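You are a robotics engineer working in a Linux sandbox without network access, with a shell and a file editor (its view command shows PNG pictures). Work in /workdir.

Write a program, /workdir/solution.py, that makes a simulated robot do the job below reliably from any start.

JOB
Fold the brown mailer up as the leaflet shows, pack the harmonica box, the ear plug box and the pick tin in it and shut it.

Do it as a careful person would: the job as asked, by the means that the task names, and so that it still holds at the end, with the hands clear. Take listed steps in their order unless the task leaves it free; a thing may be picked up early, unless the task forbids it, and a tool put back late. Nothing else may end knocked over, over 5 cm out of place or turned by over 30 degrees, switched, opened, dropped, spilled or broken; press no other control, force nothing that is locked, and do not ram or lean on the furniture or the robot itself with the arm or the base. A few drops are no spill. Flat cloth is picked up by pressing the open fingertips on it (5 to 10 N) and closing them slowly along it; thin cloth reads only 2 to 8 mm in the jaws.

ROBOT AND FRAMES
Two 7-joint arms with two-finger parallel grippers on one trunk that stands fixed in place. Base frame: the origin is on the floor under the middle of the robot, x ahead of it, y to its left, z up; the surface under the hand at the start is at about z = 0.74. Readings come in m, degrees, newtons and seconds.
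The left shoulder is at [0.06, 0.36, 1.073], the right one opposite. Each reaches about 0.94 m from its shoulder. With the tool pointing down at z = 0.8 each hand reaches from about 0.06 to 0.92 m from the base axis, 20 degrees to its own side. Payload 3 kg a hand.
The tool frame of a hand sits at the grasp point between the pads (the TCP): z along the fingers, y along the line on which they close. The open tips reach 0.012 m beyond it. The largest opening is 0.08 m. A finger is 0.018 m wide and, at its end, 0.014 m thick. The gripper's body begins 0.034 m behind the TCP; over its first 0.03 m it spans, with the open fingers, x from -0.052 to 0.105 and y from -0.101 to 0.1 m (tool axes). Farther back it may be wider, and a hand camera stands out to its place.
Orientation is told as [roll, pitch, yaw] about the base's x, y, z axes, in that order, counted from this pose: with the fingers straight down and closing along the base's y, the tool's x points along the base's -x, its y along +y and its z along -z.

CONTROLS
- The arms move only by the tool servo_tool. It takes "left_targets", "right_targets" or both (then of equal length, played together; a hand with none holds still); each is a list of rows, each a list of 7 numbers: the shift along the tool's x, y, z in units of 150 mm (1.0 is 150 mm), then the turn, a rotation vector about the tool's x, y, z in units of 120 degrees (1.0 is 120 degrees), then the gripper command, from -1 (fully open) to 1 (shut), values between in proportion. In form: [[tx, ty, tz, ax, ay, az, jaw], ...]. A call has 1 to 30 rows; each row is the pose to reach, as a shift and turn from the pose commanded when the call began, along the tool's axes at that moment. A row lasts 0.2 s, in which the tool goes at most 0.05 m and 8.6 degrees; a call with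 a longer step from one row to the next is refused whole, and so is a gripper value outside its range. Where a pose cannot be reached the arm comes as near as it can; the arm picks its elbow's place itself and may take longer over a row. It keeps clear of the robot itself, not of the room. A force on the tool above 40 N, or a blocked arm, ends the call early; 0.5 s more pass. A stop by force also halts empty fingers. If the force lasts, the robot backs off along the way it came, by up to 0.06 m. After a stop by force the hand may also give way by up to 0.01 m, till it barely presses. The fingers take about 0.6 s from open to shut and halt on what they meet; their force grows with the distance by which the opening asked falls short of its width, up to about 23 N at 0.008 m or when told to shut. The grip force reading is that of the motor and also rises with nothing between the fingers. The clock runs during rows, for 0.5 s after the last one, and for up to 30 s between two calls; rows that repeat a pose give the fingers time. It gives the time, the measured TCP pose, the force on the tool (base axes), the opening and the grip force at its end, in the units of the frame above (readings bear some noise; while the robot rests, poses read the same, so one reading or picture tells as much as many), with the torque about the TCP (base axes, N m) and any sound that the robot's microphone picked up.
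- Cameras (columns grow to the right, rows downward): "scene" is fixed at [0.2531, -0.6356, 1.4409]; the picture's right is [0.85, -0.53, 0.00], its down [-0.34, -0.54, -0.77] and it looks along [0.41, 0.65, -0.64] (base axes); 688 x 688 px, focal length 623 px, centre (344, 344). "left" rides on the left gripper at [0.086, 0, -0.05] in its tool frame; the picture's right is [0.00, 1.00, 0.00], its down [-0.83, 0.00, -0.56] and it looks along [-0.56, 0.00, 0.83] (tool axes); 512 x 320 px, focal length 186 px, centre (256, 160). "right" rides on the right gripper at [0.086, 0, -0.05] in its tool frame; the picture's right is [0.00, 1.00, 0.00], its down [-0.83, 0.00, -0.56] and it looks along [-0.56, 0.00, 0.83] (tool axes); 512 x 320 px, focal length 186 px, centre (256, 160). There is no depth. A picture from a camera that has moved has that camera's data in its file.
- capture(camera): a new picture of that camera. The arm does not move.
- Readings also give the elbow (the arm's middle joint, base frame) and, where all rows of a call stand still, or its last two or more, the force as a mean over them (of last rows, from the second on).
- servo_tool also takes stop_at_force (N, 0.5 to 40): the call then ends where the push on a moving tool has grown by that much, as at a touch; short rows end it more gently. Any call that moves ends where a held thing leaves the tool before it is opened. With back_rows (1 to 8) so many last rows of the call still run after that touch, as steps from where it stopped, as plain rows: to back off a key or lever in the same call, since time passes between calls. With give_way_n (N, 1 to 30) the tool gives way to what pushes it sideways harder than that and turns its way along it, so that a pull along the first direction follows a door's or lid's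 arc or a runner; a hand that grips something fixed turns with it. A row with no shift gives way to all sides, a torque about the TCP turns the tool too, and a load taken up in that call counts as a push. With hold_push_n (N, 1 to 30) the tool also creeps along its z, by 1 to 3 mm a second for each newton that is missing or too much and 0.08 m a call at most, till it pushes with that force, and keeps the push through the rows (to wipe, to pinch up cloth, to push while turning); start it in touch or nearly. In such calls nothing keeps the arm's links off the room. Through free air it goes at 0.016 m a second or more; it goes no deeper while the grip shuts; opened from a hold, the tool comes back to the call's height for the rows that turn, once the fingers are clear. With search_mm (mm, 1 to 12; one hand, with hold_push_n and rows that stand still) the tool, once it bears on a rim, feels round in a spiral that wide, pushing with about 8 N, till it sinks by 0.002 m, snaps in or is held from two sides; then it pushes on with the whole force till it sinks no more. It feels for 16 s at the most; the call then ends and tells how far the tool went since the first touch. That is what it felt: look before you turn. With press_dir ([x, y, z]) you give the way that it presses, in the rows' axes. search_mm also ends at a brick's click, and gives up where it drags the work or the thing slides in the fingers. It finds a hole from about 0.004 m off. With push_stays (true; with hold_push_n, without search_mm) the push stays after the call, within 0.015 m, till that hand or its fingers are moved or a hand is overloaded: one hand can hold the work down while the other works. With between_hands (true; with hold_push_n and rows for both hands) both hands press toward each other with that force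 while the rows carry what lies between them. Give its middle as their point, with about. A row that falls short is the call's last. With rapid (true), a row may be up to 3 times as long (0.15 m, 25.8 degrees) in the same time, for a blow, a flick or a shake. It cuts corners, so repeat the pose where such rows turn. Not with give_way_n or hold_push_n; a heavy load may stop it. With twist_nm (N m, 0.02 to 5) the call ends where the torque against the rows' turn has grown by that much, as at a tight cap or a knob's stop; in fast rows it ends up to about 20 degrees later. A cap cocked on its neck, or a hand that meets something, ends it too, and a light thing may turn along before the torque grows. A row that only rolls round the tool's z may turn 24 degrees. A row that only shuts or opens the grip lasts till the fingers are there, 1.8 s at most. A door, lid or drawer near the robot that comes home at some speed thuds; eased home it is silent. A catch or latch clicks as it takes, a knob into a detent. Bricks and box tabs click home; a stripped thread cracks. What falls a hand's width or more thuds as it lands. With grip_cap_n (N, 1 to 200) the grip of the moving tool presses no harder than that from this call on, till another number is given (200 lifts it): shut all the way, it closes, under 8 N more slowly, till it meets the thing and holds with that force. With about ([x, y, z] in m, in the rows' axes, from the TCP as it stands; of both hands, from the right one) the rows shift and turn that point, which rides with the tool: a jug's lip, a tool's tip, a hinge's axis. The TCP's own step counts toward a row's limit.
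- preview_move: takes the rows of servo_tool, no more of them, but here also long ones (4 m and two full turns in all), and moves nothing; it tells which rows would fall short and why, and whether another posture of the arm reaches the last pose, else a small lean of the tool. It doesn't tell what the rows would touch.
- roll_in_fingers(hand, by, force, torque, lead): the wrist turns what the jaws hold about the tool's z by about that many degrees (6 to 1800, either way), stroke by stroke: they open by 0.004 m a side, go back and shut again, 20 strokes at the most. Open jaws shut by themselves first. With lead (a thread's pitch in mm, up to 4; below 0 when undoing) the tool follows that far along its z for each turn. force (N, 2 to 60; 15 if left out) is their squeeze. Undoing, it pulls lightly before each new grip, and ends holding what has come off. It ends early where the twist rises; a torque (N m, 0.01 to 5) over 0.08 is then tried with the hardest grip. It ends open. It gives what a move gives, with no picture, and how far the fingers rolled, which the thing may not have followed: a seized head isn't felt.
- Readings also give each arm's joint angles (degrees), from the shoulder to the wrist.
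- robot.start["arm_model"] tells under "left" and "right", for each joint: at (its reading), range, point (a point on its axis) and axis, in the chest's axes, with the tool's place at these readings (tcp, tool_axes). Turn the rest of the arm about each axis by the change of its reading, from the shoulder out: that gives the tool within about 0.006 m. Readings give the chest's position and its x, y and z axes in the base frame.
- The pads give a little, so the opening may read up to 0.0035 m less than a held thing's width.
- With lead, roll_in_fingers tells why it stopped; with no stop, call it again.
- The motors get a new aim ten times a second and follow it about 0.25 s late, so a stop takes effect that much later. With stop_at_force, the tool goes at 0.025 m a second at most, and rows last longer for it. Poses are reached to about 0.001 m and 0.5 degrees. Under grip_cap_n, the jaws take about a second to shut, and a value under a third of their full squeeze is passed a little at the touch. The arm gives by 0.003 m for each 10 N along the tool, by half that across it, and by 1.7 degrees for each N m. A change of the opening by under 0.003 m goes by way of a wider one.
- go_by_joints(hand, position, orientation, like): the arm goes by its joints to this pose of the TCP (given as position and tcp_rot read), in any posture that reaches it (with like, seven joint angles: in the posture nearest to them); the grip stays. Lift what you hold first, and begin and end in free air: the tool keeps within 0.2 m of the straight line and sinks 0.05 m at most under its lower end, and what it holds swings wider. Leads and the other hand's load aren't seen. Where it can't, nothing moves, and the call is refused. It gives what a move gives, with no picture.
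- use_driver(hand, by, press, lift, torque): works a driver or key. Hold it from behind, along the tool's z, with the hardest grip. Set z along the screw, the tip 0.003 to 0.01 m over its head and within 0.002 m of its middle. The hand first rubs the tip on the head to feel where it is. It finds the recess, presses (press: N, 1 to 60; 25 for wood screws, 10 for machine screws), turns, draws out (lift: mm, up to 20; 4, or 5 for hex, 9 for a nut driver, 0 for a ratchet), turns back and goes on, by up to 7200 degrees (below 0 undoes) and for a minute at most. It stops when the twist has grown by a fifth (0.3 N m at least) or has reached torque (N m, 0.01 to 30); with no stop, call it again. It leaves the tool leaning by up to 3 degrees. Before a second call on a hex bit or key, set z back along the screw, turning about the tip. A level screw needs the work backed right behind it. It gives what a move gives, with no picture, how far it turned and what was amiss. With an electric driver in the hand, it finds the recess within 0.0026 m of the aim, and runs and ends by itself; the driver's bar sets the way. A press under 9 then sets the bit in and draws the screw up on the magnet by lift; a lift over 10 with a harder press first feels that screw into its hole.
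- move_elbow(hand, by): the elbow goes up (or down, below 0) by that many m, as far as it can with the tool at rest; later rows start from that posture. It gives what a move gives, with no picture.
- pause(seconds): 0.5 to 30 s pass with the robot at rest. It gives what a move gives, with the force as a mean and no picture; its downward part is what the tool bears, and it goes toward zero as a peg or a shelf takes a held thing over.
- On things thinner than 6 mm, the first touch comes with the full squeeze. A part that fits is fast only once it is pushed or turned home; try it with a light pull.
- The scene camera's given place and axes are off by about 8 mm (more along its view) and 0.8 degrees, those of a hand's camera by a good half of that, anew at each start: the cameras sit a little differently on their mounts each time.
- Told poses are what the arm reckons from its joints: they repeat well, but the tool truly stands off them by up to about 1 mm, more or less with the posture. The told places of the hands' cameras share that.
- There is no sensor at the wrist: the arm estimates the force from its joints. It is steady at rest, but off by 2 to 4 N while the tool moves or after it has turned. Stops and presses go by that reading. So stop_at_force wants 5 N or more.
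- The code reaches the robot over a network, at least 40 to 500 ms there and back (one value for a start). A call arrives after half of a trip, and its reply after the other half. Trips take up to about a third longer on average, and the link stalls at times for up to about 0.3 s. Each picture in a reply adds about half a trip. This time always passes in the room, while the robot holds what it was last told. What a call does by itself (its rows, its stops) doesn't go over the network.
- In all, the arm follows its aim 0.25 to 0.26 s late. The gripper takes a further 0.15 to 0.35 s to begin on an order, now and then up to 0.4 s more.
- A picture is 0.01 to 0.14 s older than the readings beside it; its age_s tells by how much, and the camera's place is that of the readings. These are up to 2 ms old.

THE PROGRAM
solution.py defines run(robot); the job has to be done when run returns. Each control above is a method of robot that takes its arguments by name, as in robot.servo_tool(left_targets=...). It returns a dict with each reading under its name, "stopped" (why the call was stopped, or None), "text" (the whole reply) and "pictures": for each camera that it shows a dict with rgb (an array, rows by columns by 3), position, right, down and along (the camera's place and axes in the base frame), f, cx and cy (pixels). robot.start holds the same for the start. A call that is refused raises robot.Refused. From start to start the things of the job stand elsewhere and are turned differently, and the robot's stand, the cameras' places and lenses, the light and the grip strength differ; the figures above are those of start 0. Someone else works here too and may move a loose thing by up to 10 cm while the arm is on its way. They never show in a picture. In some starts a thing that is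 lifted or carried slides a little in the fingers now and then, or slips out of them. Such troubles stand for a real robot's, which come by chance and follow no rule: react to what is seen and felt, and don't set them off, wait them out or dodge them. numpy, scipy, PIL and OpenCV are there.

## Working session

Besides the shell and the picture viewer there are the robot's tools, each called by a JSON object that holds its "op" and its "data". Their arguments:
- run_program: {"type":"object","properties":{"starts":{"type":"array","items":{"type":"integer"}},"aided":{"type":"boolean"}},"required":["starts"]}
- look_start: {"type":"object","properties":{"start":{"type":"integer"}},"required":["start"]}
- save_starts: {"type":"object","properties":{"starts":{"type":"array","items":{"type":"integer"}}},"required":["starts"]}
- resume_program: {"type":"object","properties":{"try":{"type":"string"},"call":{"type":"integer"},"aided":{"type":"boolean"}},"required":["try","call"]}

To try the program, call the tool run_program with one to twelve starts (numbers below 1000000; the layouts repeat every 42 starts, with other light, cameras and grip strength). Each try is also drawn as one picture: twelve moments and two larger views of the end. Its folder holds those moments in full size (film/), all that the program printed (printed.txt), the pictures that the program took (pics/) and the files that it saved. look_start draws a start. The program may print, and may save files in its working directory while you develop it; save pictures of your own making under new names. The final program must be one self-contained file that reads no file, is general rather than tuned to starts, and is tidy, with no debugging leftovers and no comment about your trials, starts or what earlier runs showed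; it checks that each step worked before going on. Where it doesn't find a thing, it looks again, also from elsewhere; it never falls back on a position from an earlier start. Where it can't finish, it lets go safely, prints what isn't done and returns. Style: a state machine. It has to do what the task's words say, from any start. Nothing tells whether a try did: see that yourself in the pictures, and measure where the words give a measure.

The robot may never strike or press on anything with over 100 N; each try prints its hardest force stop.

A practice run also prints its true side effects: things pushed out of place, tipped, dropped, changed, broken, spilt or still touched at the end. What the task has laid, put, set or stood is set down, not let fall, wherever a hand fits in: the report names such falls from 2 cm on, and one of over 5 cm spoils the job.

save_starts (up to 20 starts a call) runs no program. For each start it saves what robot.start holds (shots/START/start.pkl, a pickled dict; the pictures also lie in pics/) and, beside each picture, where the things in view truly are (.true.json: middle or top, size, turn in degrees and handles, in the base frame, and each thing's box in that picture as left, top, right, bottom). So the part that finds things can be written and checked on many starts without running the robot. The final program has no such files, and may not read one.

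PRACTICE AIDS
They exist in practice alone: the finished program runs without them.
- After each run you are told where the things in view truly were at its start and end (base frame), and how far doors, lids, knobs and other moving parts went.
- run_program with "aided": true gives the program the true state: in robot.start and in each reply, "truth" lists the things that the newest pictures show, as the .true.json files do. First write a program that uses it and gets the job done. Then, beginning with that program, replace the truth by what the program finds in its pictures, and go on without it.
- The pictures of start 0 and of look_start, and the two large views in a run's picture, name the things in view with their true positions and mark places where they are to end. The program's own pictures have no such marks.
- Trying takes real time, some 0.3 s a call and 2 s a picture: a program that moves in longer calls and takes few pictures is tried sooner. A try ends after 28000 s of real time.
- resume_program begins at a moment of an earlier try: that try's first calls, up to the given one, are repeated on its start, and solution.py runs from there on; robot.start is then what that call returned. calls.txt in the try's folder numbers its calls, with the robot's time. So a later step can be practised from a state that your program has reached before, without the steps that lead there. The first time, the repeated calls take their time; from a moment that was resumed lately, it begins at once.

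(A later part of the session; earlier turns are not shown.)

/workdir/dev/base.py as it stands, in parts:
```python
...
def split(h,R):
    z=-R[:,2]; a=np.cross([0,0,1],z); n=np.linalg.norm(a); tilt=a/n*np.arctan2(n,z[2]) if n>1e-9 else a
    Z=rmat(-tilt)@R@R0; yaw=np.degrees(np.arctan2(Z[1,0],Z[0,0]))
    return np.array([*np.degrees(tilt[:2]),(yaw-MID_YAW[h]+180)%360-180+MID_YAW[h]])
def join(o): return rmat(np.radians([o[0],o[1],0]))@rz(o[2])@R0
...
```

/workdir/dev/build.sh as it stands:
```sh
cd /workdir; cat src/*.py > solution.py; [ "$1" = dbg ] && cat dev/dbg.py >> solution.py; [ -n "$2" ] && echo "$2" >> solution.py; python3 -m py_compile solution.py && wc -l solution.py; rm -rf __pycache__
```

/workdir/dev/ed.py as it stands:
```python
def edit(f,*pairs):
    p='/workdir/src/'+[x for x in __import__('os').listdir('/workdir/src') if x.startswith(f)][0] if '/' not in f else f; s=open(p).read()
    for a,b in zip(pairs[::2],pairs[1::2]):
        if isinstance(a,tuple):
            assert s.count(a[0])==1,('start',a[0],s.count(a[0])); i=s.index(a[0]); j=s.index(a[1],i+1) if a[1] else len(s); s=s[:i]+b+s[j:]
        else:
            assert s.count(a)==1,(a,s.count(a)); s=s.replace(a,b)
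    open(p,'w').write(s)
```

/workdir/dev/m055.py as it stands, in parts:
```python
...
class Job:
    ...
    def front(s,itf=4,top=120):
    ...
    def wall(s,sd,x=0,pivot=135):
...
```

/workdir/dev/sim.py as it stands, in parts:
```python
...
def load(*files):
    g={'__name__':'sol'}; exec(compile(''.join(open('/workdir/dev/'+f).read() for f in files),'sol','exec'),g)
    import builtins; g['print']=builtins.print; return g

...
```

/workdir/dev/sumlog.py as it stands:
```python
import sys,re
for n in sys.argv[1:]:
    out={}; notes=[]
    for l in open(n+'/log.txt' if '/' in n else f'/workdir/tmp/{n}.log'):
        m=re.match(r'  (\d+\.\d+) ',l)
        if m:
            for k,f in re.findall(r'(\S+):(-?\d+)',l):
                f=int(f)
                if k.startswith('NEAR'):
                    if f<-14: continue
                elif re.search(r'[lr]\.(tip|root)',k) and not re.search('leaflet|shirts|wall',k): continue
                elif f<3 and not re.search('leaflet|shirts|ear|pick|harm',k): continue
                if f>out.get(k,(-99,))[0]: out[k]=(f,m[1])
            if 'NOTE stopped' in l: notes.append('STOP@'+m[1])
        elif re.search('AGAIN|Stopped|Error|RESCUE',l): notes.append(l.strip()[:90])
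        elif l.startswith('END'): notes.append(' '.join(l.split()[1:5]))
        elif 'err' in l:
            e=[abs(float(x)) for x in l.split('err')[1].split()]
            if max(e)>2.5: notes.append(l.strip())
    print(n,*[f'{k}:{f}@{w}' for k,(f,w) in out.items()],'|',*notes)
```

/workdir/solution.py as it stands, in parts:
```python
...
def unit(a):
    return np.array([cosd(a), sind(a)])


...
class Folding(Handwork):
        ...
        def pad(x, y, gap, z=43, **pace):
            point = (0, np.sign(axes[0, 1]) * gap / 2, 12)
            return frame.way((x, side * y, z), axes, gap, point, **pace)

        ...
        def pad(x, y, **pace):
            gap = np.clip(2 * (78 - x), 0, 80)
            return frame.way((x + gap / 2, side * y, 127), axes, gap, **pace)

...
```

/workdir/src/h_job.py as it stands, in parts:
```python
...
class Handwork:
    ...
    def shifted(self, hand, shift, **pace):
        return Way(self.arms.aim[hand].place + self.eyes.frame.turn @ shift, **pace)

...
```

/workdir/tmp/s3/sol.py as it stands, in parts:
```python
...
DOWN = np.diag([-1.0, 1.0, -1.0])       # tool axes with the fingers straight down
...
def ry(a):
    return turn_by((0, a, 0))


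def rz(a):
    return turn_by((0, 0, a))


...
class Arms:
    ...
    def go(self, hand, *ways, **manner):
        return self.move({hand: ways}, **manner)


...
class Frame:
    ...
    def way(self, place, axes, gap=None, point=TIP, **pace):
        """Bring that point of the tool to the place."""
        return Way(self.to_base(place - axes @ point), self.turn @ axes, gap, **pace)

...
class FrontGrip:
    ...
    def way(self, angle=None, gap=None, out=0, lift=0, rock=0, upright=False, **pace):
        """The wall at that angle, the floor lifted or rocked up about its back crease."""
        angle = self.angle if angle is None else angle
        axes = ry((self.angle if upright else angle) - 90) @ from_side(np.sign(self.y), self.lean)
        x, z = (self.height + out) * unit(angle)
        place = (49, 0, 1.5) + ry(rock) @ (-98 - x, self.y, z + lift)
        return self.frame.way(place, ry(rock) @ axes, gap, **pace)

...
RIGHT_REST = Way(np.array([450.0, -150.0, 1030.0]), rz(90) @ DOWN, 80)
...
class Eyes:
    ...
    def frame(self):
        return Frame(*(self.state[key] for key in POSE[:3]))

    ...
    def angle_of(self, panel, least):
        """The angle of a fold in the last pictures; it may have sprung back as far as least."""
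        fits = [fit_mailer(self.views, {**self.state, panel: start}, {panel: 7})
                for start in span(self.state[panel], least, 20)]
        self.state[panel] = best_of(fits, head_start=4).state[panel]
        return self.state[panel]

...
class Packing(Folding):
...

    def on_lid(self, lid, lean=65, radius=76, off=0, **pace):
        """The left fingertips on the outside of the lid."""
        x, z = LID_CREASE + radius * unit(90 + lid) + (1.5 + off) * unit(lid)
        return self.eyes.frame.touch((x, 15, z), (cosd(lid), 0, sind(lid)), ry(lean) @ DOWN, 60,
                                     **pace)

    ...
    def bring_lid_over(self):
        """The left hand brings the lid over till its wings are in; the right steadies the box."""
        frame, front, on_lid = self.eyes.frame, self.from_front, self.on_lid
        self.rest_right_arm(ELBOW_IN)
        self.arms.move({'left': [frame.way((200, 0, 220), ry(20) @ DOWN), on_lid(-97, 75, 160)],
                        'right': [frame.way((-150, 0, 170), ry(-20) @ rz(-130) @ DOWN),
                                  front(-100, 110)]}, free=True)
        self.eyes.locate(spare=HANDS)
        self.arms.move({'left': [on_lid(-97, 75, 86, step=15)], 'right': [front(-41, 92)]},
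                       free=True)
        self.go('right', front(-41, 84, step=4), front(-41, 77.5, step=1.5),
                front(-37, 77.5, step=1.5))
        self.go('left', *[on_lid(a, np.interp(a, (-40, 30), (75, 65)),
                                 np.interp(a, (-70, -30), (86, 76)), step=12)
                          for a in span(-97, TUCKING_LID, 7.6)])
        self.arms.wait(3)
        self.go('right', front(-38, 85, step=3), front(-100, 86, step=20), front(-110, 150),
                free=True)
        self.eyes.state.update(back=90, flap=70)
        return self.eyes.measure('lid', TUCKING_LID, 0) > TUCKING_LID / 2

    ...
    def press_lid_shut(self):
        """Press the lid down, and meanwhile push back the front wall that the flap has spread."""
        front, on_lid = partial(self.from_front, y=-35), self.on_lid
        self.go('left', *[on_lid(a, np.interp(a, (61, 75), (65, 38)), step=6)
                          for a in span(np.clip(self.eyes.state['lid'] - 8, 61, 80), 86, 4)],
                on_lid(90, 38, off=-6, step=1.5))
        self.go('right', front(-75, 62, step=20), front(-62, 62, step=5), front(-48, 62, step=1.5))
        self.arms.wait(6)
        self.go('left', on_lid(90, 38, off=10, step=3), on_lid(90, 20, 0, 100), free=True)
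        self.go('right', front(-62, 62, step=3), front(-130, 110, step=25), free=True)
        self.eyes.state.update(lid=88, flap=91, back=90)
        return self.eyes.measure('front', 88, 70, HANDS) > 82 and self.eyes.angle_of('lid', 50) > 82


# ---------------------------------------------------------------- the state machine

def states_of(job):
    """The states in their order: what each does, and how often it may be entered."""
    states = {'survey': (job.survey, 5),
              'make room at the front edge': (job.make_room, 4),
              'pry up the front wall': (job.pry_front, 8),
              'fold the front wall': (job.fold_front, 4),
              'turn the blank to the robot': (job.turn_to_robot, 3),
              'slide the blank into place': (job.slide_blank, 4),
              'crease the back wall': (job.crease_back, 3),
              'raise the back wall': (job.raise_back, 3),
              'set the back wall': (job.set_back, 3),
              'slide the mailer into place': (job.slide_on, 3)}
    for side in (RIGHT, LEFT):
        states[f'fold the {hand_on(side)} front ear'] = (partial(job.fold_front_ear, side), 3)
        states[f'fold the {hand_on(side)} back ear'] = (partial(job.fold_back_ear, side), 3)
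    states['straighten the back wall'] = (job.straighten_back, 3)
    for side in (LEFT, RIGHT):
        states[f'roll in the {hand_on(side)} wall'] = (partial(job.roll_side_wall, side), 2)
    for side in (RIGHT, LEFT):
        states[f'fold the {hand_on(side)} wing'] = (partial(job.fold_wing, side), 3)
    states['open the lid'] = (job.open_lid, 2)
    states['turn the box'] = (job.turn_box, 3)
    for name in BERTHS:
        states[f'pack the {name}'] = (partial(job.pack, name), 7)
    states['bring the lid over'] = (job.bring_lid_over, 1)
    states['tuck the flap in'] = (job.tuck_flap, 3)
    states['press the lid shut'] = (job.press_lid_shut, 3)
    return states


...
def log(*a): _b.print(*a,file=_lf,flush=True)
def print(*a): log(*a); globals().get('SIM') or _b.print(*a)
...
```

View /workdir/runs/059_start201/film.png

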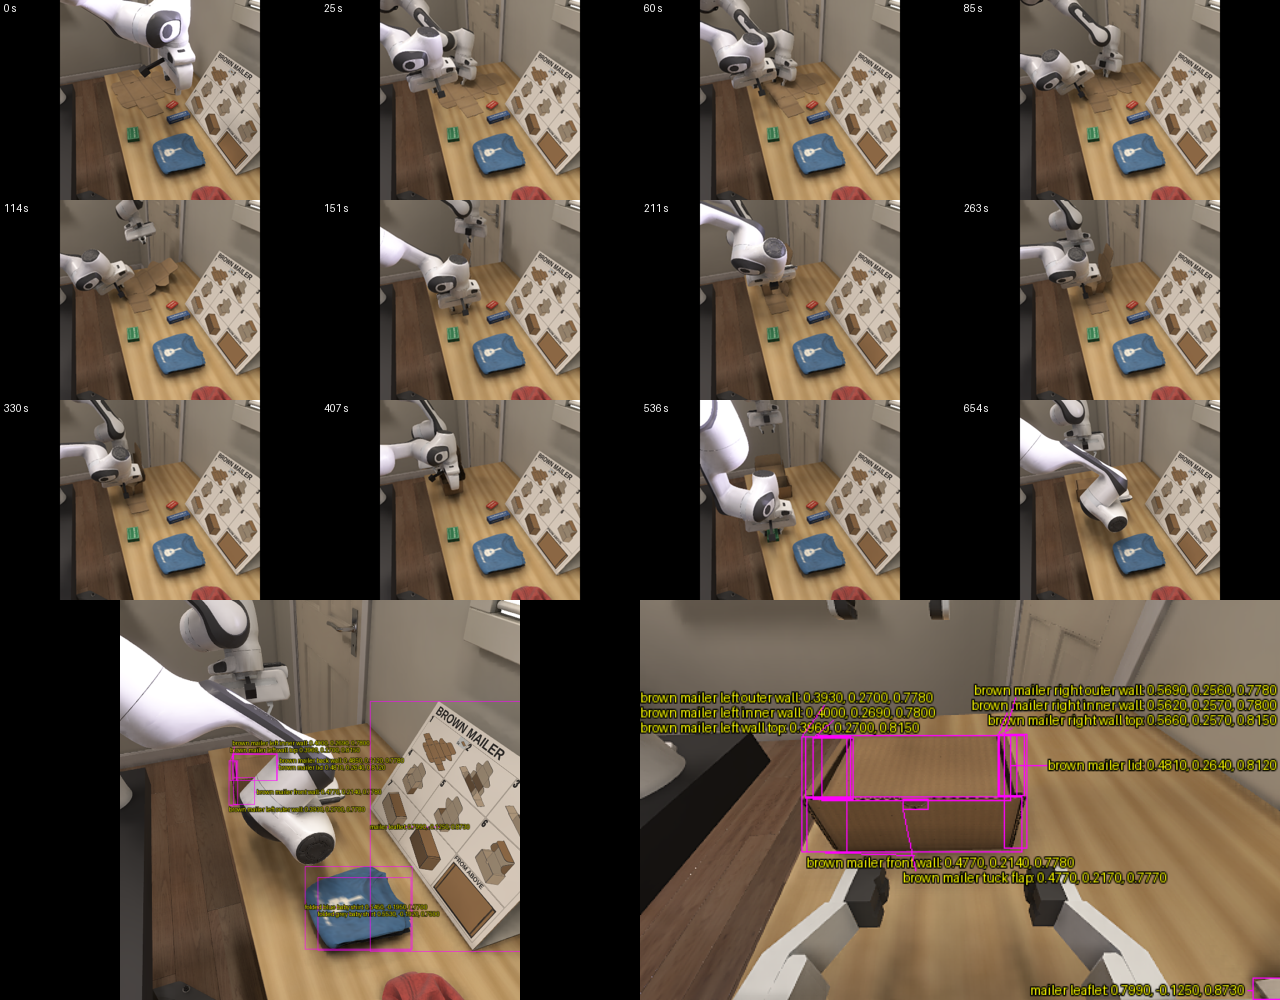

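```bash
cd /workdir && grep -n "force" runs/059_start201/log.txt | cut -c1-260; grep -n -A26 "^-- 16" runs/059_start201/log.txt | tail -14 | cut -c1-200; echo; grep -A42 -m1 "^-- 21" runs/059_start176/log.txt | cut -c1-220; echo; grep -A22 -m1 "^-- 2 " runs/059_start168/log.txt | cut -c1-160
```

```text
169:  16.14 #159 t=387 l3[2 1 9] R35 RFE=89 RBE=88 RO=83 RT=60 | 483 347 0 0 NOTE stopped in row 22 (right hand): the force on the tool passed its limit at 45 N 
164-  16.11 #154 t=375 L3[-1 6 35] r0 RO=0 RT=16 RI=18 | 481 346 0 0
165-  16.12 #155 t=379 l3[1 5 35] R34 RFE=86 RO=65 RT=29
166-  16.13 #156 t=380 L3[-0 6 35] r34 FW=89
167-  loc #158 q=0.40 v2 0.9s moved 4 5 1 err 0.5 -1.1 0.8
168-  meas RO=80 true 66
169-  16.14 #159 t=387 l3[2 1 9] R35 RFE=89 RBE=88 RO=83 RT=60 | 483 347 0 0 NOTE stopped in row 22 (right hand): the force on the tool passed its limit at 45 N 
170-  16.15 #160 t=391 L3[2 7 34] R35[1 -1 8] RT=80 RI=35
171-  16.16 #161 t=395 l3[0 -0 8] R34 RO=89 RT=92 RI=60 | 483 346 0 0 NOTE stopped in row 16 (right hand): the held thing left the tool
172-  16.17 #162 t=398 L3[2 4 33] R20 RI=70
173-  16.18 #163 t=399 l3[-0 -0 8] R17 RT=84 RI=84 | 483 347 0 0 NOTE stopped in row 3 (right hand): the held thing left the tool
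174-  16.19 #164 t=406 L3[-0 5 34] R9[-2 2 -11] RT=69 RI=111 | 483 344 0 2
175-  16.20 #165 t=407 l3[-1 4 35] R9[-1 1 -10] 
176-  16.21 #166 t=410 l3[3 1 32] R10[-0 -5 11] RT=78 RI=102 | 483 344 0 0
177-  16.22 #167 t=411 l3[3 2 32] R10[-1 -6 12] RT=81 RI=99 NOTE heard: click

-- 21 pack the ear plug box #208
  21.1 #209 t=563 l50 R80 
  thing ear plug box 343 -153 86 true 343 -154 749 86 0
  21.2 #211 t=565 l50 R72 
  21.3 #212 t=566 l50 R72 
  thing ear plug box 343 -153 86 true 343 -154 749 86 0
  21.4 #214 t=568 l50 R72 
  thing ear plug box 365 -59 85 true 365 -59 749 85 0
  21.5 #216 t=570 l50 R72 
  AGAIN pack the ear plug box False
-- 21 pack the ear plug box #216
  21.6 #217 t=572 l50 R80 
  thing ear plug box 365 -59 86 true 365 -59 749 85 0
  21.7 #219 t=574 l50 R72 
  21.8 #220 t=575 l50 R72 
  thing ear plug box 365 -59 85 true 365 -59 749 85 0
  21.9 #222 t=577 l50 R72 
  thing ear plug box 365 -59 85 true 365 -59 749 85 0
  21.10 #224 t=579 l50 R72 
  21.11 #225 t=581 l50 R46 
  21.12 #226 t=584 l50 R0  NOTE heard: thud NOTE stopped in row 12 (right hand): the held thing left the tool
  21.13 #227 t=590 L50 R0 
  loc #229 q=0.65 v2 0.3s moved -0 -0 0 err -0.2 0.3 0.2
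  21.14 #230 t=592 l50 R80 
  AGAIN pack the ear plug box False
-- 21 pack the ear plug box #231
  21.15 #232 t=595 l50 R80 
  thing ear plug box 374 -30 86 true 374 -31 749 86 0
  21.16 #234 t=597 l50 R72 
  21.17 #235 t=598 l50 R72 
  thing ear plug box 374 -30 86 true 374 -31 749 86 0
  21.18 #237 t=600 l50 R72 
  thing ear plug box 374 -30 86 true 374 -31 749 86 0
  21.19 #239 t=603 l50 R72 
  21.20 #240 t=605 l50 R46 
  21.21 #241 t=608 l50 R46 
  loc #243 q=0.62 v2 0.3s moved 0 0 -0 err -0.1 0.5 0.1
  thing ear plug box 459 205 86 true 459 205 856 85 0
  21.22 #244 t=612 l50 R46 
  21.23 #245 t=615 l50 R55 
  21.24 #246 t=616 l50 R80 
-- 22 pack the pick tin #247
  22.1 #248 t=620 l50 R80 

-- 2 pry up the front wall #11
  2.1 #12 t=23 l80 R0 
  2.2 #13 t=26 L50 r0 
  2.3 #14 t=29 L50[-2 2 20] r0 
  2.4 #15 t=30 l50[-3 2 21] R0 
  loc #17 q=0.58 v2 0.2s moved 0 0 0 err 0.5 -0.3 0.1
  2.5 #18 t=33 l50[-2 2 20] R0 
  2.6 #19 t=36 l50[0 2 19] R0[-8 -2 1]  | 584 185 -7 0
  2.7 #20 t=40 l50[1 1 17] R0 FW=4
  2.8 #21 t=43 l50[2 2 18] R0 
  loc #23 q=0.62 v2 0.2s moved 1 0 0 err 0.6 -0.2 0.3
  meas FW=4 true 4
  AGAIN pry up the front wall False
-- 2 pry up the front wall #23
  2.9 #24 t=45 l50[1 1 18] R0 
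  loc #26 q=0.63 v2 0.2s moved -0 0 -0 err 0.6 -0.1 0.3
  2.10 #27 t=47 l50[0 1 19] R0 
  2.11 #28 t=51 l50[2 1 18] R0[-8 -1 1] 
  2.12 #29 t=55 l50[2 2 17] R0[-8 -3 1] FW=37 | 585 185 -7 0
  2.13 #30 t=58 l50[1 1 20] R0 FW=14
  loc #32 q=0.61 v2 0.2s moved 0 0 0 err -0.1 -0.1 0.4
  meas FW=13 true 14
-- 3 fold the front wall #32
```

```bash
cd /workdir && cat > dev/margins.py <<'EOF'
import sys,glob,re,collections,numpy as np
M=collections.defaultdict(list); Q=collections.defaultdict(list)
for pat in sys.argv[1:]:
  for d in sorted(glob.glob('/workdir/runs/'+pat)):
    st=None
    try: L=open(d+'/log.txt').read().split('\n')
    except: continue
    for l in L:
        m=re.match(r'-- (\d+)',l)
        if m: st=int(m[1])
        m=re.match(r'  meas (\w+)=(-?\d+) true (-?\d+|nan)',l)
        if m: M[st,m[1]].append((float(m[2]),float(m[3]),d[-12:]))
        m=re.match(r'  loc #\d+ q=([\d.]+) v(\d) ([\d.]+)s moved (\S+) (\S+) (\S+)(?: err (\S+) (\S+) (\S+))?',l)
        if m: Q[st].append((float(m[1]),int(m[2]),*[abs(float(m[i] or 0)) for i in (7,8,9)]))
for k in sorted(M):
    a=np.array([x[:2] for x in M[k]]); e=a[:,0]-a[:,1]
    print(k,len(a),'meas %.0f..%.0f true %.0f..%.0f err %.0f..%.0f'%(a[:,0].min(),a[:,0].max(),np.nanmin(a[:,1]),np.nanmax(a[:,1]),np.nanmin(e),np.nanmax(e)))
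for k in sorted(Q):
    a=np.array(Q[k]); print('loc',k,len(a),'q',np.sort(a[:,0])[:3],'wide',int((a[:,1]>2).sum()),'err',a[:,2:].max(0))
EOF
python3 dev/margins.py '057*' '058*' '059*' 2>/dev/null; grep -h "left the tool" runs/05[4-9]*/log.txt | grep -E "^  2[123]\." | cut -c1-150; ls -d runs/05[4-9]* | wc -l
```

```text
(2, 'FW') 44 meas 0..13 true -0..14 err -1..1
(3, 'FW') 35 meas 65..68 true 65..68 err -1..0
(4, 'FW') 9 meas 66..68 true 66..68 err -1..0
(5, 'FW') 35 meas 65..68 true 65..68 err -1..1
(6, 'BW') 35 meas 26..28 true 26..28 err -1..1
(7, 'BW') 33 meas 71..78 true 38..74 err 0..39
(8, 'BW') 33 meas 90..92 true 89..91 err 0..1
(9, 'FW') 14 meas 59..65 true 60..66 err -1..0
(9, 'RFE') 9 meas 88..92 true 85..90 err 2..4
(10, 'FW') 24 meas 58..67 true 59..68 err -1..0
(10, 'RBE') 9 meas 83..89 true 138..143 err -57..-53
(10, 'RFE') 33 meas 80..92 true 76..89 err -1..7
(11, 'FW') 9 meas 86..87 true 86..86 err 0..1
(11, 'LFE') 9 meas 87..92 true 86..91 err -1..2
(11, 'RBE') 24 meas 83..88 true 136..143 err -56..-52
(11, 'RFE') 24 meas 78..93 true 74..89 err -4..7
(12, 'FW') 24 meas 85..87 true 85..87 err 0..1
(12, 'LBE') 9 meas 83..88 true 139..145 err -60..-56
(12, 'LFE') 33 meas 80..92 true 76..90 err -5..4
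(13, 'BW') 9 meas 89..91 true 90..91 err -1..1
(13, 'LBE') 23 meas 81..87 true 81..146 err -60..2
(13, 'LFE') 23 meas 81..90 true 78..90 err -4..4
(14, 'BW') 23 meas 90..91 true 90..91 err 0..1
(14, 'LO') 9 meas 83..86 true 83..86 err -1..1
(15, 'FW') 7 meas 86..87 true 86..87 err -1..1
(15, 'LO') 23 meas 82..86 true 81..86 err -1..1
(15, 'RO') 7 meas 83..84 true 82..84 err 0..1
(16, 'FW') 23 meas 86..89 true 86..87 err 0..3
(16, 'RO') 23 meas 80..85 true 66..86 err -2..14
(16, 'RW') 8 meas 26..98 true 26..95 err -2..3
(17, 'FW') 7 meas 86..89 true 86..87 err 0..2
(17, 'LW') 7 meas 92..95 true 93..96 err -3..1
(17, 'RW') 23 meas 92..98 true 91..95 err -1..6
(18, 'FW') 23 meas 87..90 true 86..87 err 0..4
(18, 'LID') 7 meas -70..-68 true -76..-73 err 4..7
(18, 'LW') 23 meas 91..96 true 92..97 err -5..2
(19, 'LID') 23 meas -72..-69 true -78..-70 err 0..6
(23, 'LID') 4 meas 37..40 true 39..41 err -2..0
(24, 'LID') 23 meas 33..41 true 38..41 err -6..1
(24, 'TF') 4 meas 100..103 true 102..104 err -2..1
(25, 'FW') 4 meas 90..91 true 89..90 err 0..1
(25, 'LID') 4 meas 89..92 true 92..92 err -3..0
(25, 'TF') 23 meas 92..106 true 101..104 err -10..3
(26, 'FW') 22 meas 88..91 true 89..90 err -2..1
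(26, 'LID') 22 meas 90..93 true 92..92 err -2..1
loc 2 88 q [0.51 0.52 0.52] wide 0 err [  2.6   2.2 180.2]
loc 3 35 q [0.55 0.57 0.57] wide 0 err [2.6 2.7 0.8]
loc 4 18 q [0.54 0.55 0.57] wide 0 err [1.8 2.1 0.6]
loc 5 70 q [0.49 0.49 0.49] wide 0 err [2.6 2.8 0.8]
loc 6 35 q [0.47 0.49 0.49] wide 0 err [3.3 2.7 0.6]
loc 7 66 q [0.32 0.33 0.34] wide 0 err [7.  2.4 3. ]
loc 8 33 q [0.51 0.52 0.53] wide 0 err [1.9 2.  0.6]
loc 9 37 q [0.52 0.55 0.55] wide 0 err [1.6 1.8 0.7]
loc 10 81 q [0.51 0.51 0.51] wide 0 err [2.1 3.4 0.5]
loc 11 51 q [0.48 0.5  0.51] wide 0 err [1.6 2.9 0.5]
loc 12 81 q [0.47 0.48 0.5 ] wide 0 err [2.  3.7 0.8]
loc 13 32 q [0.47 0.48 0.5 ] wide 0 err [2.3 2.3 0.6]
loc 14 32 q [0.46 0.47 0.48] wide 0 err [2.5 1.7 0.6]
loc 15 37 q [0.43 0.47 0.47] wide 0 err [4.2 2.2 0.7]
loc 16 62 q [0.4  0.44 0.44] wide 0 err [4.8 3.3 0.8]
loc 17 67 q [0.41 0.42 0.42] wide 0 err [2.  4.  0.9]
loc 18 76 q [0.53 0.53 0.53] wide 0 err [1.9 2.8 0.8]
loc 19 30 q [0.58 0.6  0.6 ] wide 0 err [2.1 1.6 0.5]
loc 20 30 q [0.55 0.56 0.59] wide 0 err [1.8 2.  0.5]
loc 21 28 q [0.58 0.58 0.59] wide 0 err [1.6 2.  0.4]
loc 22 27 q [0.56 0.56 0.58] wide 0 err [1.7 2.  0.4]
loc 23 31 q [0.51 0.52 0.52] wide 0 err [1.8 2.5 0.6]
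loc 24 50 q [0.49 0.5  0.51] wide 0 err [1.8 3.3 0.6]
loc 25 27 q [0.49 0.5  0.51] wide 0 err [2.  3.  0.5]
loc 26 22 q [0.57 0.59 0.6 ] wide 0 err [1.4 2.7 0.6]
  22.7 #254 t=597 l50 R0  NOTE heard: thud NOTE stopped in row 14 (right hand): the held thing left the tool
  21.42 #318 t=723 l50 R0  NOTE stopped in row 8 (right hand): the held thing left the tool
  21.12 #226 t=584 l50 R0  NOTE heard: thud NOTE stopped in row 12 (right hand): the held thing left the tool
45
```

```bash
cd /workdir && for d in runs/058_* runs/059_*; do python3 - $d <<'EOF'
import sys,re
d=sys.argv[1]; st=0; T={}; out=[]
for l in open(d+'/log.txt'):
    m=re.match(r'-- (\d+)',l)
    if m: st=int(m[1])
    if re.match(r'  \d+\.\d+ #',l):
        new=dict(re.findall(r'\b([A-Z]+)=(-?\d+)',l))
        for s,k in ((15,'L'),(16,'R')):
            if st==s and int(new.get(k+'O',0))>50 and int(T.get(k+'O',0))<50:
                out.append(f"{k}: FE {T.get(k+'FE')} BE {T.get(k+'BE')} FW {T.get('FW')} BW {T.get('BW')} -> O {new.get(k+'O')} T {new.get(k+'T',T.get(k+'T'))}")
        T.update(new)
        if 'passed its limit' in l: out.append('FORCE@'+l.split()[0])
    m=re.match(r'  meas ([LR]FE)=(\d+) true (\d+)',l)
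    if m: out.append(f'{m[1]}{m[2]}/{m[3]}')
print(d[-3:],' '.join(out))
EOF
done; grep -A22 -m1 "^-- 10 " runs/059_start201/log.txt | cut -c1-150
```

```text
128 RFE91/88 RFE87/81 LFE91/88 LFE85/81 L: FE 81 BE 142 FW 87 BW 88 -> O 83 T 11 R: FE 81 BE 80 FW 86 BW 85 -> O 83 T 11
129 RFE92/89 RFE85/89 LFE89/88
131 RFE91/86 RFE83/81 LFE91/88 LFE83/79 L: FE 79 BE 141 FW 87 BW 88 -> O 85 T 10 R: FE 81 BE 81 FW 87 BW 85 -> O 82 T 10 FORCE@16.17
132 RFE92/89 RFE85/83 LFE89/86 LFE82/86 L: FE 79 BE 141 FW 87 BW 88 -> O 82 T 12 R: FE 83 BE 82 FW 87 BW 88 -> O 82 T 10
133 RFE90/86 RFE81/76 LFE89/87 LFE85/84 L: FE 84 BE 143 FW 87 BW 87 -> O 84 T 8 R: FE 76 BE 82 FW 87 BW 87 -> O 81 T 11
138 RFE89/86 RFE86/86 LFE92/89 LFE85/89 L: FE 80 BE 144 FW 87 BW 88 -> O 84 T 11 R: FE 84 BE 81 FW 86 BW 88 -> O 82 T 10
140 RFE92/89 RFE87/84 LFE90/88 LFE87/88 L: FE 83 BE 142 FW 86 BW 88 -> O 83 T 9 R: FE 84 BE 80 FW 87 BW 85 -> O 82 T 10
146 RFE90/88 RFE85/88 LFE90/88 LFE86/88 L: FE 85 BE 141 FW 87 BW 88 -> O 84 T 10 R: FE 83 BE 83 FW 87 BW 88 -> O 84 T 10
151 RFE91/88 RFE84/78 LFE88/87 LFE83/87 L: FE 82 BE 138 FW 87 BW 87 -> O 86 T 6 R: FE 78 BE 80 FW 87 BW 82 -> O 81 T 11
156 RFE89/86 RFE83/77 LFE89/87 LFE84/87 L: FE 80 BE 143 FW 86 BW 88 -> O 82 T 10 R: FE 77 BE 80 FW 86 BW 88 -> O 82 T 10
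157 RFE91/87 RFE88/87 LFE91/89 LFE86/89 L: FE 85 BE 141 FW 86 BW 88 -> O 85 T 7 R: FE 87 BE 82 FW 87 BW 85 -> O 83 T 10
158 RFE92/88 RFE84/83 LFE87/86 LFE86/86 L: FE 86 BE 143 FW 87 BW 88 -> O 85 T 8 R: FE 83 BE 80 FW 87 BW 88 -> O 83 T 11
168 RFE90/87 RFE85/83 LFE92/90 LFE87/84 L: FE 84 BE 145 FW 87 BW 87 -> O 84 T 10 R: FE 83 BE 79 FW 87 BW 87 -> O 83 T 10
172 RFE90/87 RFE79/75 LFE88/87 LFE81/79 L: FE 79 BE 141 FW 87 BW 87 -> O 84 T 10 R: FE 75 BE 82 FW 87 BW 84 -> O 81 T 14
176 RFE92/89 RFE85/79 LFE88/86 LFE85/86 L: FE 83 BE 144 FW 87 BW 87 -> O 82 T 10 R: FE 79 BE 81 FW 87 BW 87 -> O 83 T 11
179 RFE91/88 RFE86/86 LFE90/87 LFE82/79 L: FE 79 BE 140 FW 87 BW 87 -> O 83 T 11 R: FE 86 BE 82 FW 87 BW 84 -> O 86 T 6
181 RFE91/88 RFE85/79 LFE89/87 LFE84/87 L: FE 82 BE 142 FW 87 BW 87 -> O 84 T 8 R: FE 79 BE 80 FW 86 BW 87 -> O 82 T 10
183 RFE90/88 RFE83/77 LFE88/88 LFE81/78 L: FE 78 BE 143 FW 87 BW 87 -> O 86 T 7 R: FE 77 BE 81 FW 87 BW 87 -> O 84 T 8
184 RFE88/86 RFE84/86 LFE90/88 LFE82/78 L: FE 78 BE 141 FW 87 BW 88 -> O 84 T 10 R: FE 79 BE 82 FW 87 BW 85 -> O 84 T 11
185 RFE90/87 RFE84/80 LFE88/86 LFE83/83 L: FE 83 BE 146 FW 87 BW 87 -> O 84 T 10 R: FE 80 BE 80 FW 87 BW 87 -> O 82 T 11
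186 RFE90/86 RFE78/74 LFE89/87 LFE81/79 L: FE 79 BE 81 FW 87 BW 87 -> O 83 T 11 R: FE 74 BE 82 FW 87 BW 84 -> O 78 T 18
187 RFE92/89 RFE85/89 LFE90/88 LFE85/84 L: FE 84 BE 141 FW 87 BW 88 -> O 81 T 10 R: FE 80 BE 82 FW 87 BW 85 -> O 83 T 11
189 RFE92/88 RFE93/88 LFE91/90 LFE88/90 L: FE 85 BE 145 FW 86 BW 88 -> O 83 T 12 R: FE 88 BE 80 FW 87 BW 88 -> O 83 T 10
201 RFE91/88 RFE86/79 LFE90/87 LFE90/87 L: FE 87 BE 144 FW 87 BW 87 -> O 81 T 11 R: FE 79 BE 81 FW 86 BW 87 -> O 65 T 29 FORCE@16.14
-- 10 fold the right front ear #69
  10.1 #70 t=176 L80[0 0 8] r58[0 -2 22] 
  loc #72 q=0.60 v2 0.3s moved -0 -0 0 err -1.1 -0.1 0.1
  meas FW=62 true 63
  10.2 #73 t=180 L50[1 -1 7] r58[-0 -2 22] 
  10.3 #74 t=184 L3[-0 -2 8] r58[-0 -2 22] FW=86
  10.4 #75 t=186 l3[1 -1 9] R58  | 477 340 -1 0
  10.5 #76 t=187 L3[-2 -4 25] r58 
  loc #78 q=0.60 v2 0.3s moved 1 0 0 err -1.5 -0.8 0.4
  10.6 #79 t=190 l3[-2 -3 25] R0 
  10.7 #80 t=193 l3[-1 0 24] R0 BW=72 RFE=150 | 478 341 0 0
  10.8 #81 t=200 l3[-0 -0 24] r0 
  10.9 #82 t=203 l3[0 -0 23] R0 RFE=88
  loc #84 q=0.56 v2 0.3s moved 1 0 0 err -1.5 -1.5 -0.4
  meas RFE=91 true 88
-- 11 fold the right back ear #84
  11.1 #85 t=211 l3[-0 2 24] R80  | 478 340 0 0
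  11.2 #86 t=214 l3[1 -0 22] R80 
  11.3 #87 t=219 l3[0 2 22] R0 BW=79 RBE=140 | 478 341 0 0
  11.4 #88 t=224 l3[0 2 22] r0 
  11.5 #89 t=228 l3[-1 1 21] R0 RFE=79
  loc #91 q=0.52 v2 0.3s moved 1 2 0 err -0.2 0.1 -0.4
  meas RBE=87 true 139
```

```bash
cd /workdir && cat > /tmp/t.py <<'EOF'
import pickle,sys
def recs(d):
    f=open(f'/workdir/runs/{d}/rec.pkl','rb')
    while True:
        try: yield pickle.load(f)
        except EOFError: return
d,a,b=sys.argv[1],int(sys.argv[2]),int(sys.argv[3]); names=sys.argv[4].split(',')
for n,(c,k,r) in enumerate(recs(d)):
    if a<=n<=b and c!='capture':
        T={t['name']:t for t in r.get('truth') or []}
        print(n,*['%.0f'%T['brown mailer '+x]['now'] if 'brown mailer '+x in T else '-' for x in names],end=' | ')
EOF
cp /tmp/t.py dev/parts.py; dev/py dev/parts.py 059_start201 84 160 'right front ear,right back ear,front wall,back wall,right outer wall'; echo; sed -n 150,168p runs/059_start201/log.txt | cut -c1-140; grep -B6 -A4 "passed its limit" runs/058_start131/log.txt | cut -c1-170
```

```text
85 88 - 86 71 - | 86 88 -19 86 71 0 | 87 88 140 86 79 0 | 88 88 139 86 78 0 | 89 79 - 86 78 0 | 92 79 - 86 78 0 | 93 79 81 86 78 - | 96 79 81 86 78 0 | 97 79 81 86 78 0 | 98 79 81 87 79 0 | 99 79 81 87 79 0 | 102 79 81 87 79 0 | 103 79 81 86 72 0 | 104 79 81 86 72 0 | 105 79 81 87 71 0 | 108 79 81 86 71 0 | 109 79 81 87 71 0 | 110 79 81 86 83 0 | 111 79 81 86 80 0 | 112 79 81 86 80 0 | 113 79 81 86 79 0 | 116 79 81 86 79 0 | 117 79 81 86 91 0 | 118 79 81 86 91 0 | 119 79 81 86 90 0 | 120 79 81 86 90 0 | 123 79 81 86 90 0 | 124 79 81 86 90 0 | 125 79 81 86 90 0 | 126 79 81 86 90 0 | 127 79 81 82 87 11 | 128 79 81 82 87 11 | 129 79 81 87 86 0 | 130 79 81 86 86 0 | 131 79 81 90 86 0 | 134 79 81 90 86 0 | 135 79 81 90 86 0 | 136 79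 81 90 86 2 | 137 79 81 90 86 2 | 138 79 81 89 86 1 | 139 79 81 89 86 1 | 140 79 81 89 - 1 | 141 79 81 89 - 1 | 142 79 81 88 - 1 | 143 79 81 86 86 1 | 146 79 81 87 86 1 | 147 79 81 87 86 1 | 148 79 81 87 86 - | 149 79 81 87 86 - | 150 79 81 87 86 - | 151 - - 87 86 - | 152 - - 87 86 - | 153 - - 86 86 3 | 154 - - 87 86 0 | 155 86 - 86 - 65 | 156 87 - 89 - 66 | 159 89 88 89 - 83 | 160 89 89 89 - 83 | 
  15.17 #141 t=348 L30 r3[0 -1 8] 
-- 16 roll in the right wall #141
  16.1 #142 t=349 l30 R3[2 -0 8] LI=97 | 478 342 0 1
  16.2 #143 t=352 L80 r3[1 0 9] FW=86 | 478 342 0 0
  loc #145 q=0.59 v2 0.2s moved -0 -0 0 err -0.8 -1.8 -0.6
  meas FW=87 true 86
  16.3 #146 t=355 L50[3 0 8] r3[-1 -1 10] 
  16.4 #147 t=358 L3[2 -1 7] r3[0 0 8]  | 478 341 -1 0
  16.5 #148 t=362 l3[2 -1 8] R50  | 479 342 0 0
  16.6 #149 t=363 L3[-0 -3 24] r50 
  16.7 #150 t=366 l3[1 -3 24] R80 
  16.8 #151 t=369 l3[0 -3 24] R0 
  16.9 #152 t=371 L3[1 -4 7] r0  | 479 353 0 6
  16.10 #153 t=372 l3 R0 RO=3 RT=5 RI=5 | 479 359 0 2
  16.11 #154 t=375 L3[-1 6 35] r0 RO=0 RT=16 RI=18 | 481 346 0 0
  16.12 #155 t=379 l3[1 5 35] R34 RFE=86 RO=65 RT=29
  16.13 #156 t=380 L3[-0 6 35] r34 FW=89
  loc #158 q=0.40 v2 0.9s moved 4 5 1 err 0.5 -1.1 0.8
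  meas RO=80 true 66
  16.13 #196 t=480 L3[-8 -2 19] r34 
  loc #198 q=0.54 v2 0.2s moved 2 -0 0 err 0.2 -2.2 0.2
  meas RO=83 true 82
  16.14 #199 t=486 l3[-7 -1 19] R34 RBE=90 RO=90 RT=99 RI=22
  16.15 #200 t=490 l3[-6 -2 19] R21 RI=65
  16.16 #201 t=492 l3 R12 RT=70 RI=109 | 513 342 0 0 NOTE stopped in row 7 (right hand): the held thing left the tool
  16.17 #202 t=495 L3[-7 -1 5] R9 RI=112 | 513 341 0 0 NOTE stopped in row 11 (left hand): the force on the tool passed its limit at 40 N 
  16.18 #203 t=499 L3[-6 -4 20] R9  | 513 340 0 1
  16.19 #204 t=500 l3[-5 -4 20] R9[1 5 -7]  | 512 340 0 1
  16.20 #205 t=502 l3[-3 -6 16] R10[-2 -1 12] RT=81 RI=100 | 513 340 0 0 NOTE heard: click
  16.21 #206 t=504 l3[-3 -5 17] R10[-1 -1 12] 
```

```bash
cd /workdir && ls dev; grep -l RESUME dev/* 2>/dev/null
```

```text
base.py
build.sh
dbg.py
e1.py
e10.py
e11.py
e12.py
e13.py
e14.py
e15.py
e16.py
e17.py
e18.py
e19.py
e2.py
e20.py
e21.py
e22.py
e23.py
e3.py
e4.py
e5.py
e6.py
e7.py
e8.py
e9.py
ed.py
f.sh
fitik.py
g.sh
hook.py
j.py
jt.py
k.py
last.sh
lay.py
lg.sh
link5.py
lock.py
ls.py
m.py
m055.py
many.sh
margins.py
mk.sh
ov.py
pads_unused.txt
parts.py
pics.py
places.py
post.py
py
rp.py
sim.py
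sumlog.py
sweep.py
sweep2.py
tools.py
vc.py
vsim.py
vt.py
dev/dbg.py
dev/vsim.py
```

```bash
cd /workdir && cat > dev/res.sh <<'EOF'
# res.sh RUN STATE UNTIL : debug build that resumes at that state; prints the call number
cd /workdir; sh dev/build.sh dbg "UNTIL=$3" >/dev/null
python3 - "$1" "$2" <<'E'
import pickle,sys,re
b=pickle.load(open(f'/workdir/runs/{sys.argv[1]}/state.pkl','rb'))[int(sys.argv[2])]
open('/workdir/solution.py','a').write(f'RESUME={b!r}\n'); print('call',pickle.loads(b)['n'])
E
EOF
cat > /tmp/e.py <<'EOF'
from ed import edit
edit('h_', "(37, 33, 27)) * unit(angle)", "(37, 28, 27)) * unit(angle)",
 "np.interp(angle, (85, 110), (0, 13.5))", "np.interp(angle, (85, 120), (0, 13.5))",
 "pad(0, 125, 0, step=12)", "pad(12, 125, 0, step=12)")
EOF
dev/py /tmp/e.py; sh dev/res.sh 059_start201 11 16; sed -n 83,86p runs/059_start201/calls.txt | cut -c1-120
```

```text
call 84
83 202.9 s capture
84 203.1 s capture
85 210.7 s servo_tool
86 213.9 s servo_tool
```

{"op": "resume_program", "data": {"try": "059_start201", "call": 84, "aided": true}}

```text
start 201: the program ran to its end; ended at 406 s after 84 calls; force stops 0; side effects: mailer front is still touched; picture: runs/060_start201/film.png
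truly, at the start (base frame, m): brown mailer middle [0.507, 0.296, 0.741], turned -82.0 degrees; harmonica box middle [0.63, -0.002, 0.751], turned 5.0 degrees; brown mailer inside top [0.511, 0.297, 0.743], turned -82.0 degrees; ear plug box middle [0.41, -0.033, 0.749], turned -99.0 degrees; pick tin middle [0.635, 0.089, 0.748], turned 29.0 degrees; brown mailer left back ear middle [0.576, 0.413, 0.741], turned to 0.0 degrees (shut 90.0, open 0.0); brown mailer left outer wall middle [0.49, 0.42, 0.741], turned to -0.0 degrees (shut 90.0, open 0.0); brown mailer left wall top middle [0.484, 0.46, 0.741], turned to -0.0 degrees (shut 90.0, open 0.0); folded blue baby shirt middle [0.545, -0.195, 0.77], turned -89.0 degrees; brown mailer left inner wall middle [0.479, 0.498, 0.741], turned to -0.0 degrees (shut 90.0, open 0.0); brown mailer left lid wing middle [0.659, 0.422, 0.741], turned to 0.0 degrees (shut 90.0, open 0.0); folded grey baby shirt middle [0.553, -0.192, 0.75], turned -91.0 degrees; brown mailer left front ear middle [0.409, 0.39, 0.741], turned to -0.0 degrees (shut 90.0, open 0.0); brown mailer back wall middle [0.592, 0.308, 0.741], turned to -0.0 degrees (shut 90.0, open 0.0); mailer leaflet middle [0.799, -0.125, 0.873], turned -90.0 degrees; brown mailer lid middle [0.675, 0.319, 0.741], turned to -0.0 degrees (shut 90.0, open 0.0)
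truly, at the end (base frame, m): brown mailer middle [0.482, 0.344, 0.742], turned -90.0 degrees; harmonica box middle [0.63, -0.002, 0.751], turned 5.0 degrees; brown mailer inside top [0.486, 0.344, 0.743], turned -90.0 degrees; ear plug box middle [0.41, -0.033, 0.749], turned -99.0 degrees; pick tin middle [0.635, 0.089, 0.748], turned 29.0 degrees; brown mailer right wall top middle [0.482, 0.258, 0.815], turned to 81.5 degrees (shut 90.0, open 0.0); brown mailer left wall top middle [0.482, 0.429, 0.815], turned to 83.6 degrees (shut 90.0, open 0.0); brown mailer left inner wall middle [0.482, 0.425, 0.78], turned to 95.8 degrees (shut 90.0, open 0.0); brown mailer front wall middle [0.432, 0.344, 0.778], turned to 89.4 degrees (shut 90.0, open 0.0); brown mailer left outer wall middle [0.482, 0.432, 0.778], turned to 89.6 degrees (shut 90.0, open 0.0); brown mailer right lid wing middle [0.539, 0.24, 0.86], turned to -1.2 degrees (shut 90.0, open 0.0); brown mailer right inner wall middle [0.482, 0.262, 0.78], turned to 97.9 degrees (shut 90.0, open 0.0); brown mailer right outer wall middle [0.482, 0.255, 0.778], turned to 89.7 degrees (shut 90.0, open 0.0); brown mailer right front ear middle [0.454, 0.259, 0.777], turned to 89.4 degrees (shut 90.0, open 0.0); brown mailer left back ear middle [0.512, 0.429, 0.778], turned to 89.4 degrees (shut 90.0, open 0.0); brown mailer lid middle [0.539, 0.344, 0.862], turned to 0.8 degrees (shut 90.0, open 0.0)
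truly, parts that move: brown mailer left back ear turns from 90 (shut) to 0 (open) degrees: 0 at the start, -42.7 to 140.5 on the way, 89.4 at the end; brown mailer left outer wall turns from 90 (shut) to 0 (open) degrees: -0 at the start, -2.8 to 90.3 on the way, 89.6 at the end; brown mailer left wall top turns from 90 (shut) to 0 (open) degrees: -0 at the start, -2.9 to 96.7 on the way, 83.6 at the end; brown mailer left inner wall turns from 90 (shut) to 0 (open) degrees: -0 at the start, -2.8 to 111.1 on the way, 95.8 at the end; brown mailer left lid wing turns from 90 (shut) to 0 (open) degrees: 0 at the start, -1.5 to 1.2 on the way, -1.2 at the end; brown mailer left front ear turns from 90 (shut) to 0 (open) degrees: -0 at the start, -0 to 147.6 on the way, 89.4 at the end; brown mailer back wall turns from 90 (shut) to 0 (open) degrees: -0 at the start, -0 to 152.1 on the way, 85.8 at the end; brown mailer lid turns from 90 (shut) to 0 (open) degrees: -0 at the start, -0.2 to 8 on the way, 0.8 at the end
The mailer is folded, packed and shut.
```

```bash
cd /workdir && grep -E "FE=|BE=|O=|NOTE" runs/060_start201/log.txt | cut -c1-150
```

```text
  11.1 #1 t=210 l3[-0 1 23] R80 FW=86 BW=71 LBE=-19 RFE=88 | 478 340 0 0
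  11.2 #2 t=213 l3[1 0 23] R80 RBE=-19
  11.3 #3 t=218 l3[-0 4 21] R0 BW=82 RBE=137 | 480 343 1 0
  meas RBE=85 true 137
  meas RFE=93 true 88
  12.2 #9 t=234 l3[-2 2 20] R80 RBE=80
  12.8 #19 t=251 L0[3 0 7] r3[-1 -4 10] BW=72 LFE=148 | 480 341 -1 0
  12.10 #21 t=260 L0 r3[-1 -3 11] LFE=86
  meas LFE=89 true 86
  13.3 #26 t=275 L0 r3 BW=82 LBE=91 | 483 338 -1 0 NOTE stopped in row 17 (left hand): the held thing left the tool
  13.4 #27 t=278 L0 R3[0 -6 10] LBE=140 | 482 340 -1 0
  meas LBE=85 true 140
  meas LFE=90 true 86
  15.5 #43 t=312 l0 R3 FW=83 BW=87 RO=11 | 478 337 0 16
  15.6 #44 t=314 L0 r3 LO=-3 LT=-3 LI=-3 | 479 335 0 15
  15.7 #45 t=316 l0 R3[-1 -4 9] FW=87 LO=14 LT=11 LI=10 RO=0 | 479 341 0 0
  15.8 #46 t=320 L34 r3[-0 -2 9] BW=85 LBE=88 LO=82 LI=7 | 479 342 0 0
  meas LO=83 true 82
  15.10 #50 t=328 L34[0 -0 10] r3[-1 -4 10] LFE=90 LO=90 LT=97 LI=26
  15.12 #52 t=336 L12 r3 LT=70 LI=109 | 480 342 0 0 NOTE stopped in row 8 (left hand): the held thing left the tool
  15.15 #55 t=343 L10[-2 4 16] r3[2 1 10] LT=82 LI=98 | 480 343 0 0 NOTE heard: click
  16.11 #71 t=375 L3[-1 -0 24] r0 RO=15 RT=11 RI=10 | 480 343 0 0
  16.12 #72 t=379 l3[0 -1 24] R34 RO=83 RI=6 | 481 343 0 0
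  meas RO=84 true 83
  16.14 #76 t=386 l3[0 2 23] R34 RBE=89 RO=90 RT=98 RI=16 | 481 344 0 0
  16.15 #77 t=390 l3[1 -0 10] R34 RI=51 | 481 345 0 0 NOTE stopped in row 15 (right hand): the held thing left the tool
  16.19 #81 t=401 l3[2 -2 23] R10[-2 -5 12] RT=80 RI=100 | 482 343 0 0 NOTE heard: click
END FW=89 BW=86 LID=1 TF=1 LFE=89 LBE=89 LW=-1 LO=90 LT=84 LI=96 RFE=89 RBE=90 RW=-1 RO=90 RT=82 RI=98
```

```bash
cd /workdir && cat > /tmp/e.py <<'EOF'
from ed import edit
edit('i_', '''self.eyes.angle_of('lid', 50) > 82

''', '''self.eyes.angle_of('lid', 50) > 82

    def clear_hands(self):
        self.go('left', self.shifted('left', (60, 0, 90)), free=True)
        self.go('right', self.before_box(), RIGHT_REST, free=True)
        return True

''',
'''    def on_lid(self, lid,''', '''    def before_box(self):
        """Where the right hand turns between pointing down and pointing at the front wall."""
        return self.eyes.frame.way((-150, 0, 170), ry(-20) @ rz(-130) @ DOWN)

    def on_lid(self, lid,''',
'''                        'right': [frame.way((-150, 0, 170), ry(-20) @ rz(-130) @ DOWN),
                                  front(-100, 110)]}, free=True)''',
'''                        'right': [self.before_box(), front(-100, 110)]}, free=True)''',
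'''(job.press_lid_shut, 3)
''', '''(job.press_lid_shut, 3)
    states['take the hands away'] = (job.clear_hands, 1)
''')
EOF
dev/py /tmp/e.py; sh dev/build.sh dbg; sh dev/many.sh "33 9" : >/dev/null 2>&1; python3 dev/sumlog.py 33 9 | cut -c1-220 | head; cat dev/many.sh; tail -5 /tmp/*33*.log 2>/dev/null | cut -c1-200
```

```text
1781 solution.py
33 LT~l.body:28@15.17 RT~r.body:25@16.21 base~ear:2@26.3 | STOP@26.1 FW=85 BW=90 LID=91 TF=88
9 LT~l.body:29@15.18 RT~r.body:20@16.21 base~ear:3@26.3 ear~harmonica:3@26.3 | STOP@26.1 FW=85 BW=89 LID=91 TF=88
# many.sh "starts" FROM:TO [more args]
cd /workdir; S="$1"; R="$2"; shift; shift
echo $S | tr ' ' '\n' | xargs -P2 -I{} sh -c 'n=$1; shift; python3 dev/vsim.py $n "$@" > tmp/$n.log 2>&1' _ {} "$R" "$@"
```

```bash
cd /workdir && tail -6 tmp/33.log tmp/9.log 2>/dev/null | cut -c1-200; for n in 33 9; do tail -n 6 tmp/$n.log | cut -c1-200; done
```

```text
  meas LID=90 true 91
-- 27 take the hands away #299
  27.1 #300 t=470 L60 r60 
  27.2 #301 t=476 l60 R80  | 479 258 84 0
The mailer is folded, packed and shut.
END FW=85 BW=90 LID=91 TF=88 LFE=133 LBE=105 LW=112 LO=86 LT=84 LI=99 RFE=89 RBE=89 RW=90 RO=90 RT=83 RI=96
  meas LID=92 true 91
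-- 27 take the hands away #299
  27.1 #300 t=471 L60 r60 
  27.2 #301 t=477 l60 R80  | 553 197 84 0
The mailer is folded, packed and shut.
END FW=85 BW=89 LID=91 TF=88 LFE=133 LBE=105 LW=112 LO=86 LT=84 LI=99 RFE=89 RBE=89 RW=90 RO=90 RT=83 RI=96
```

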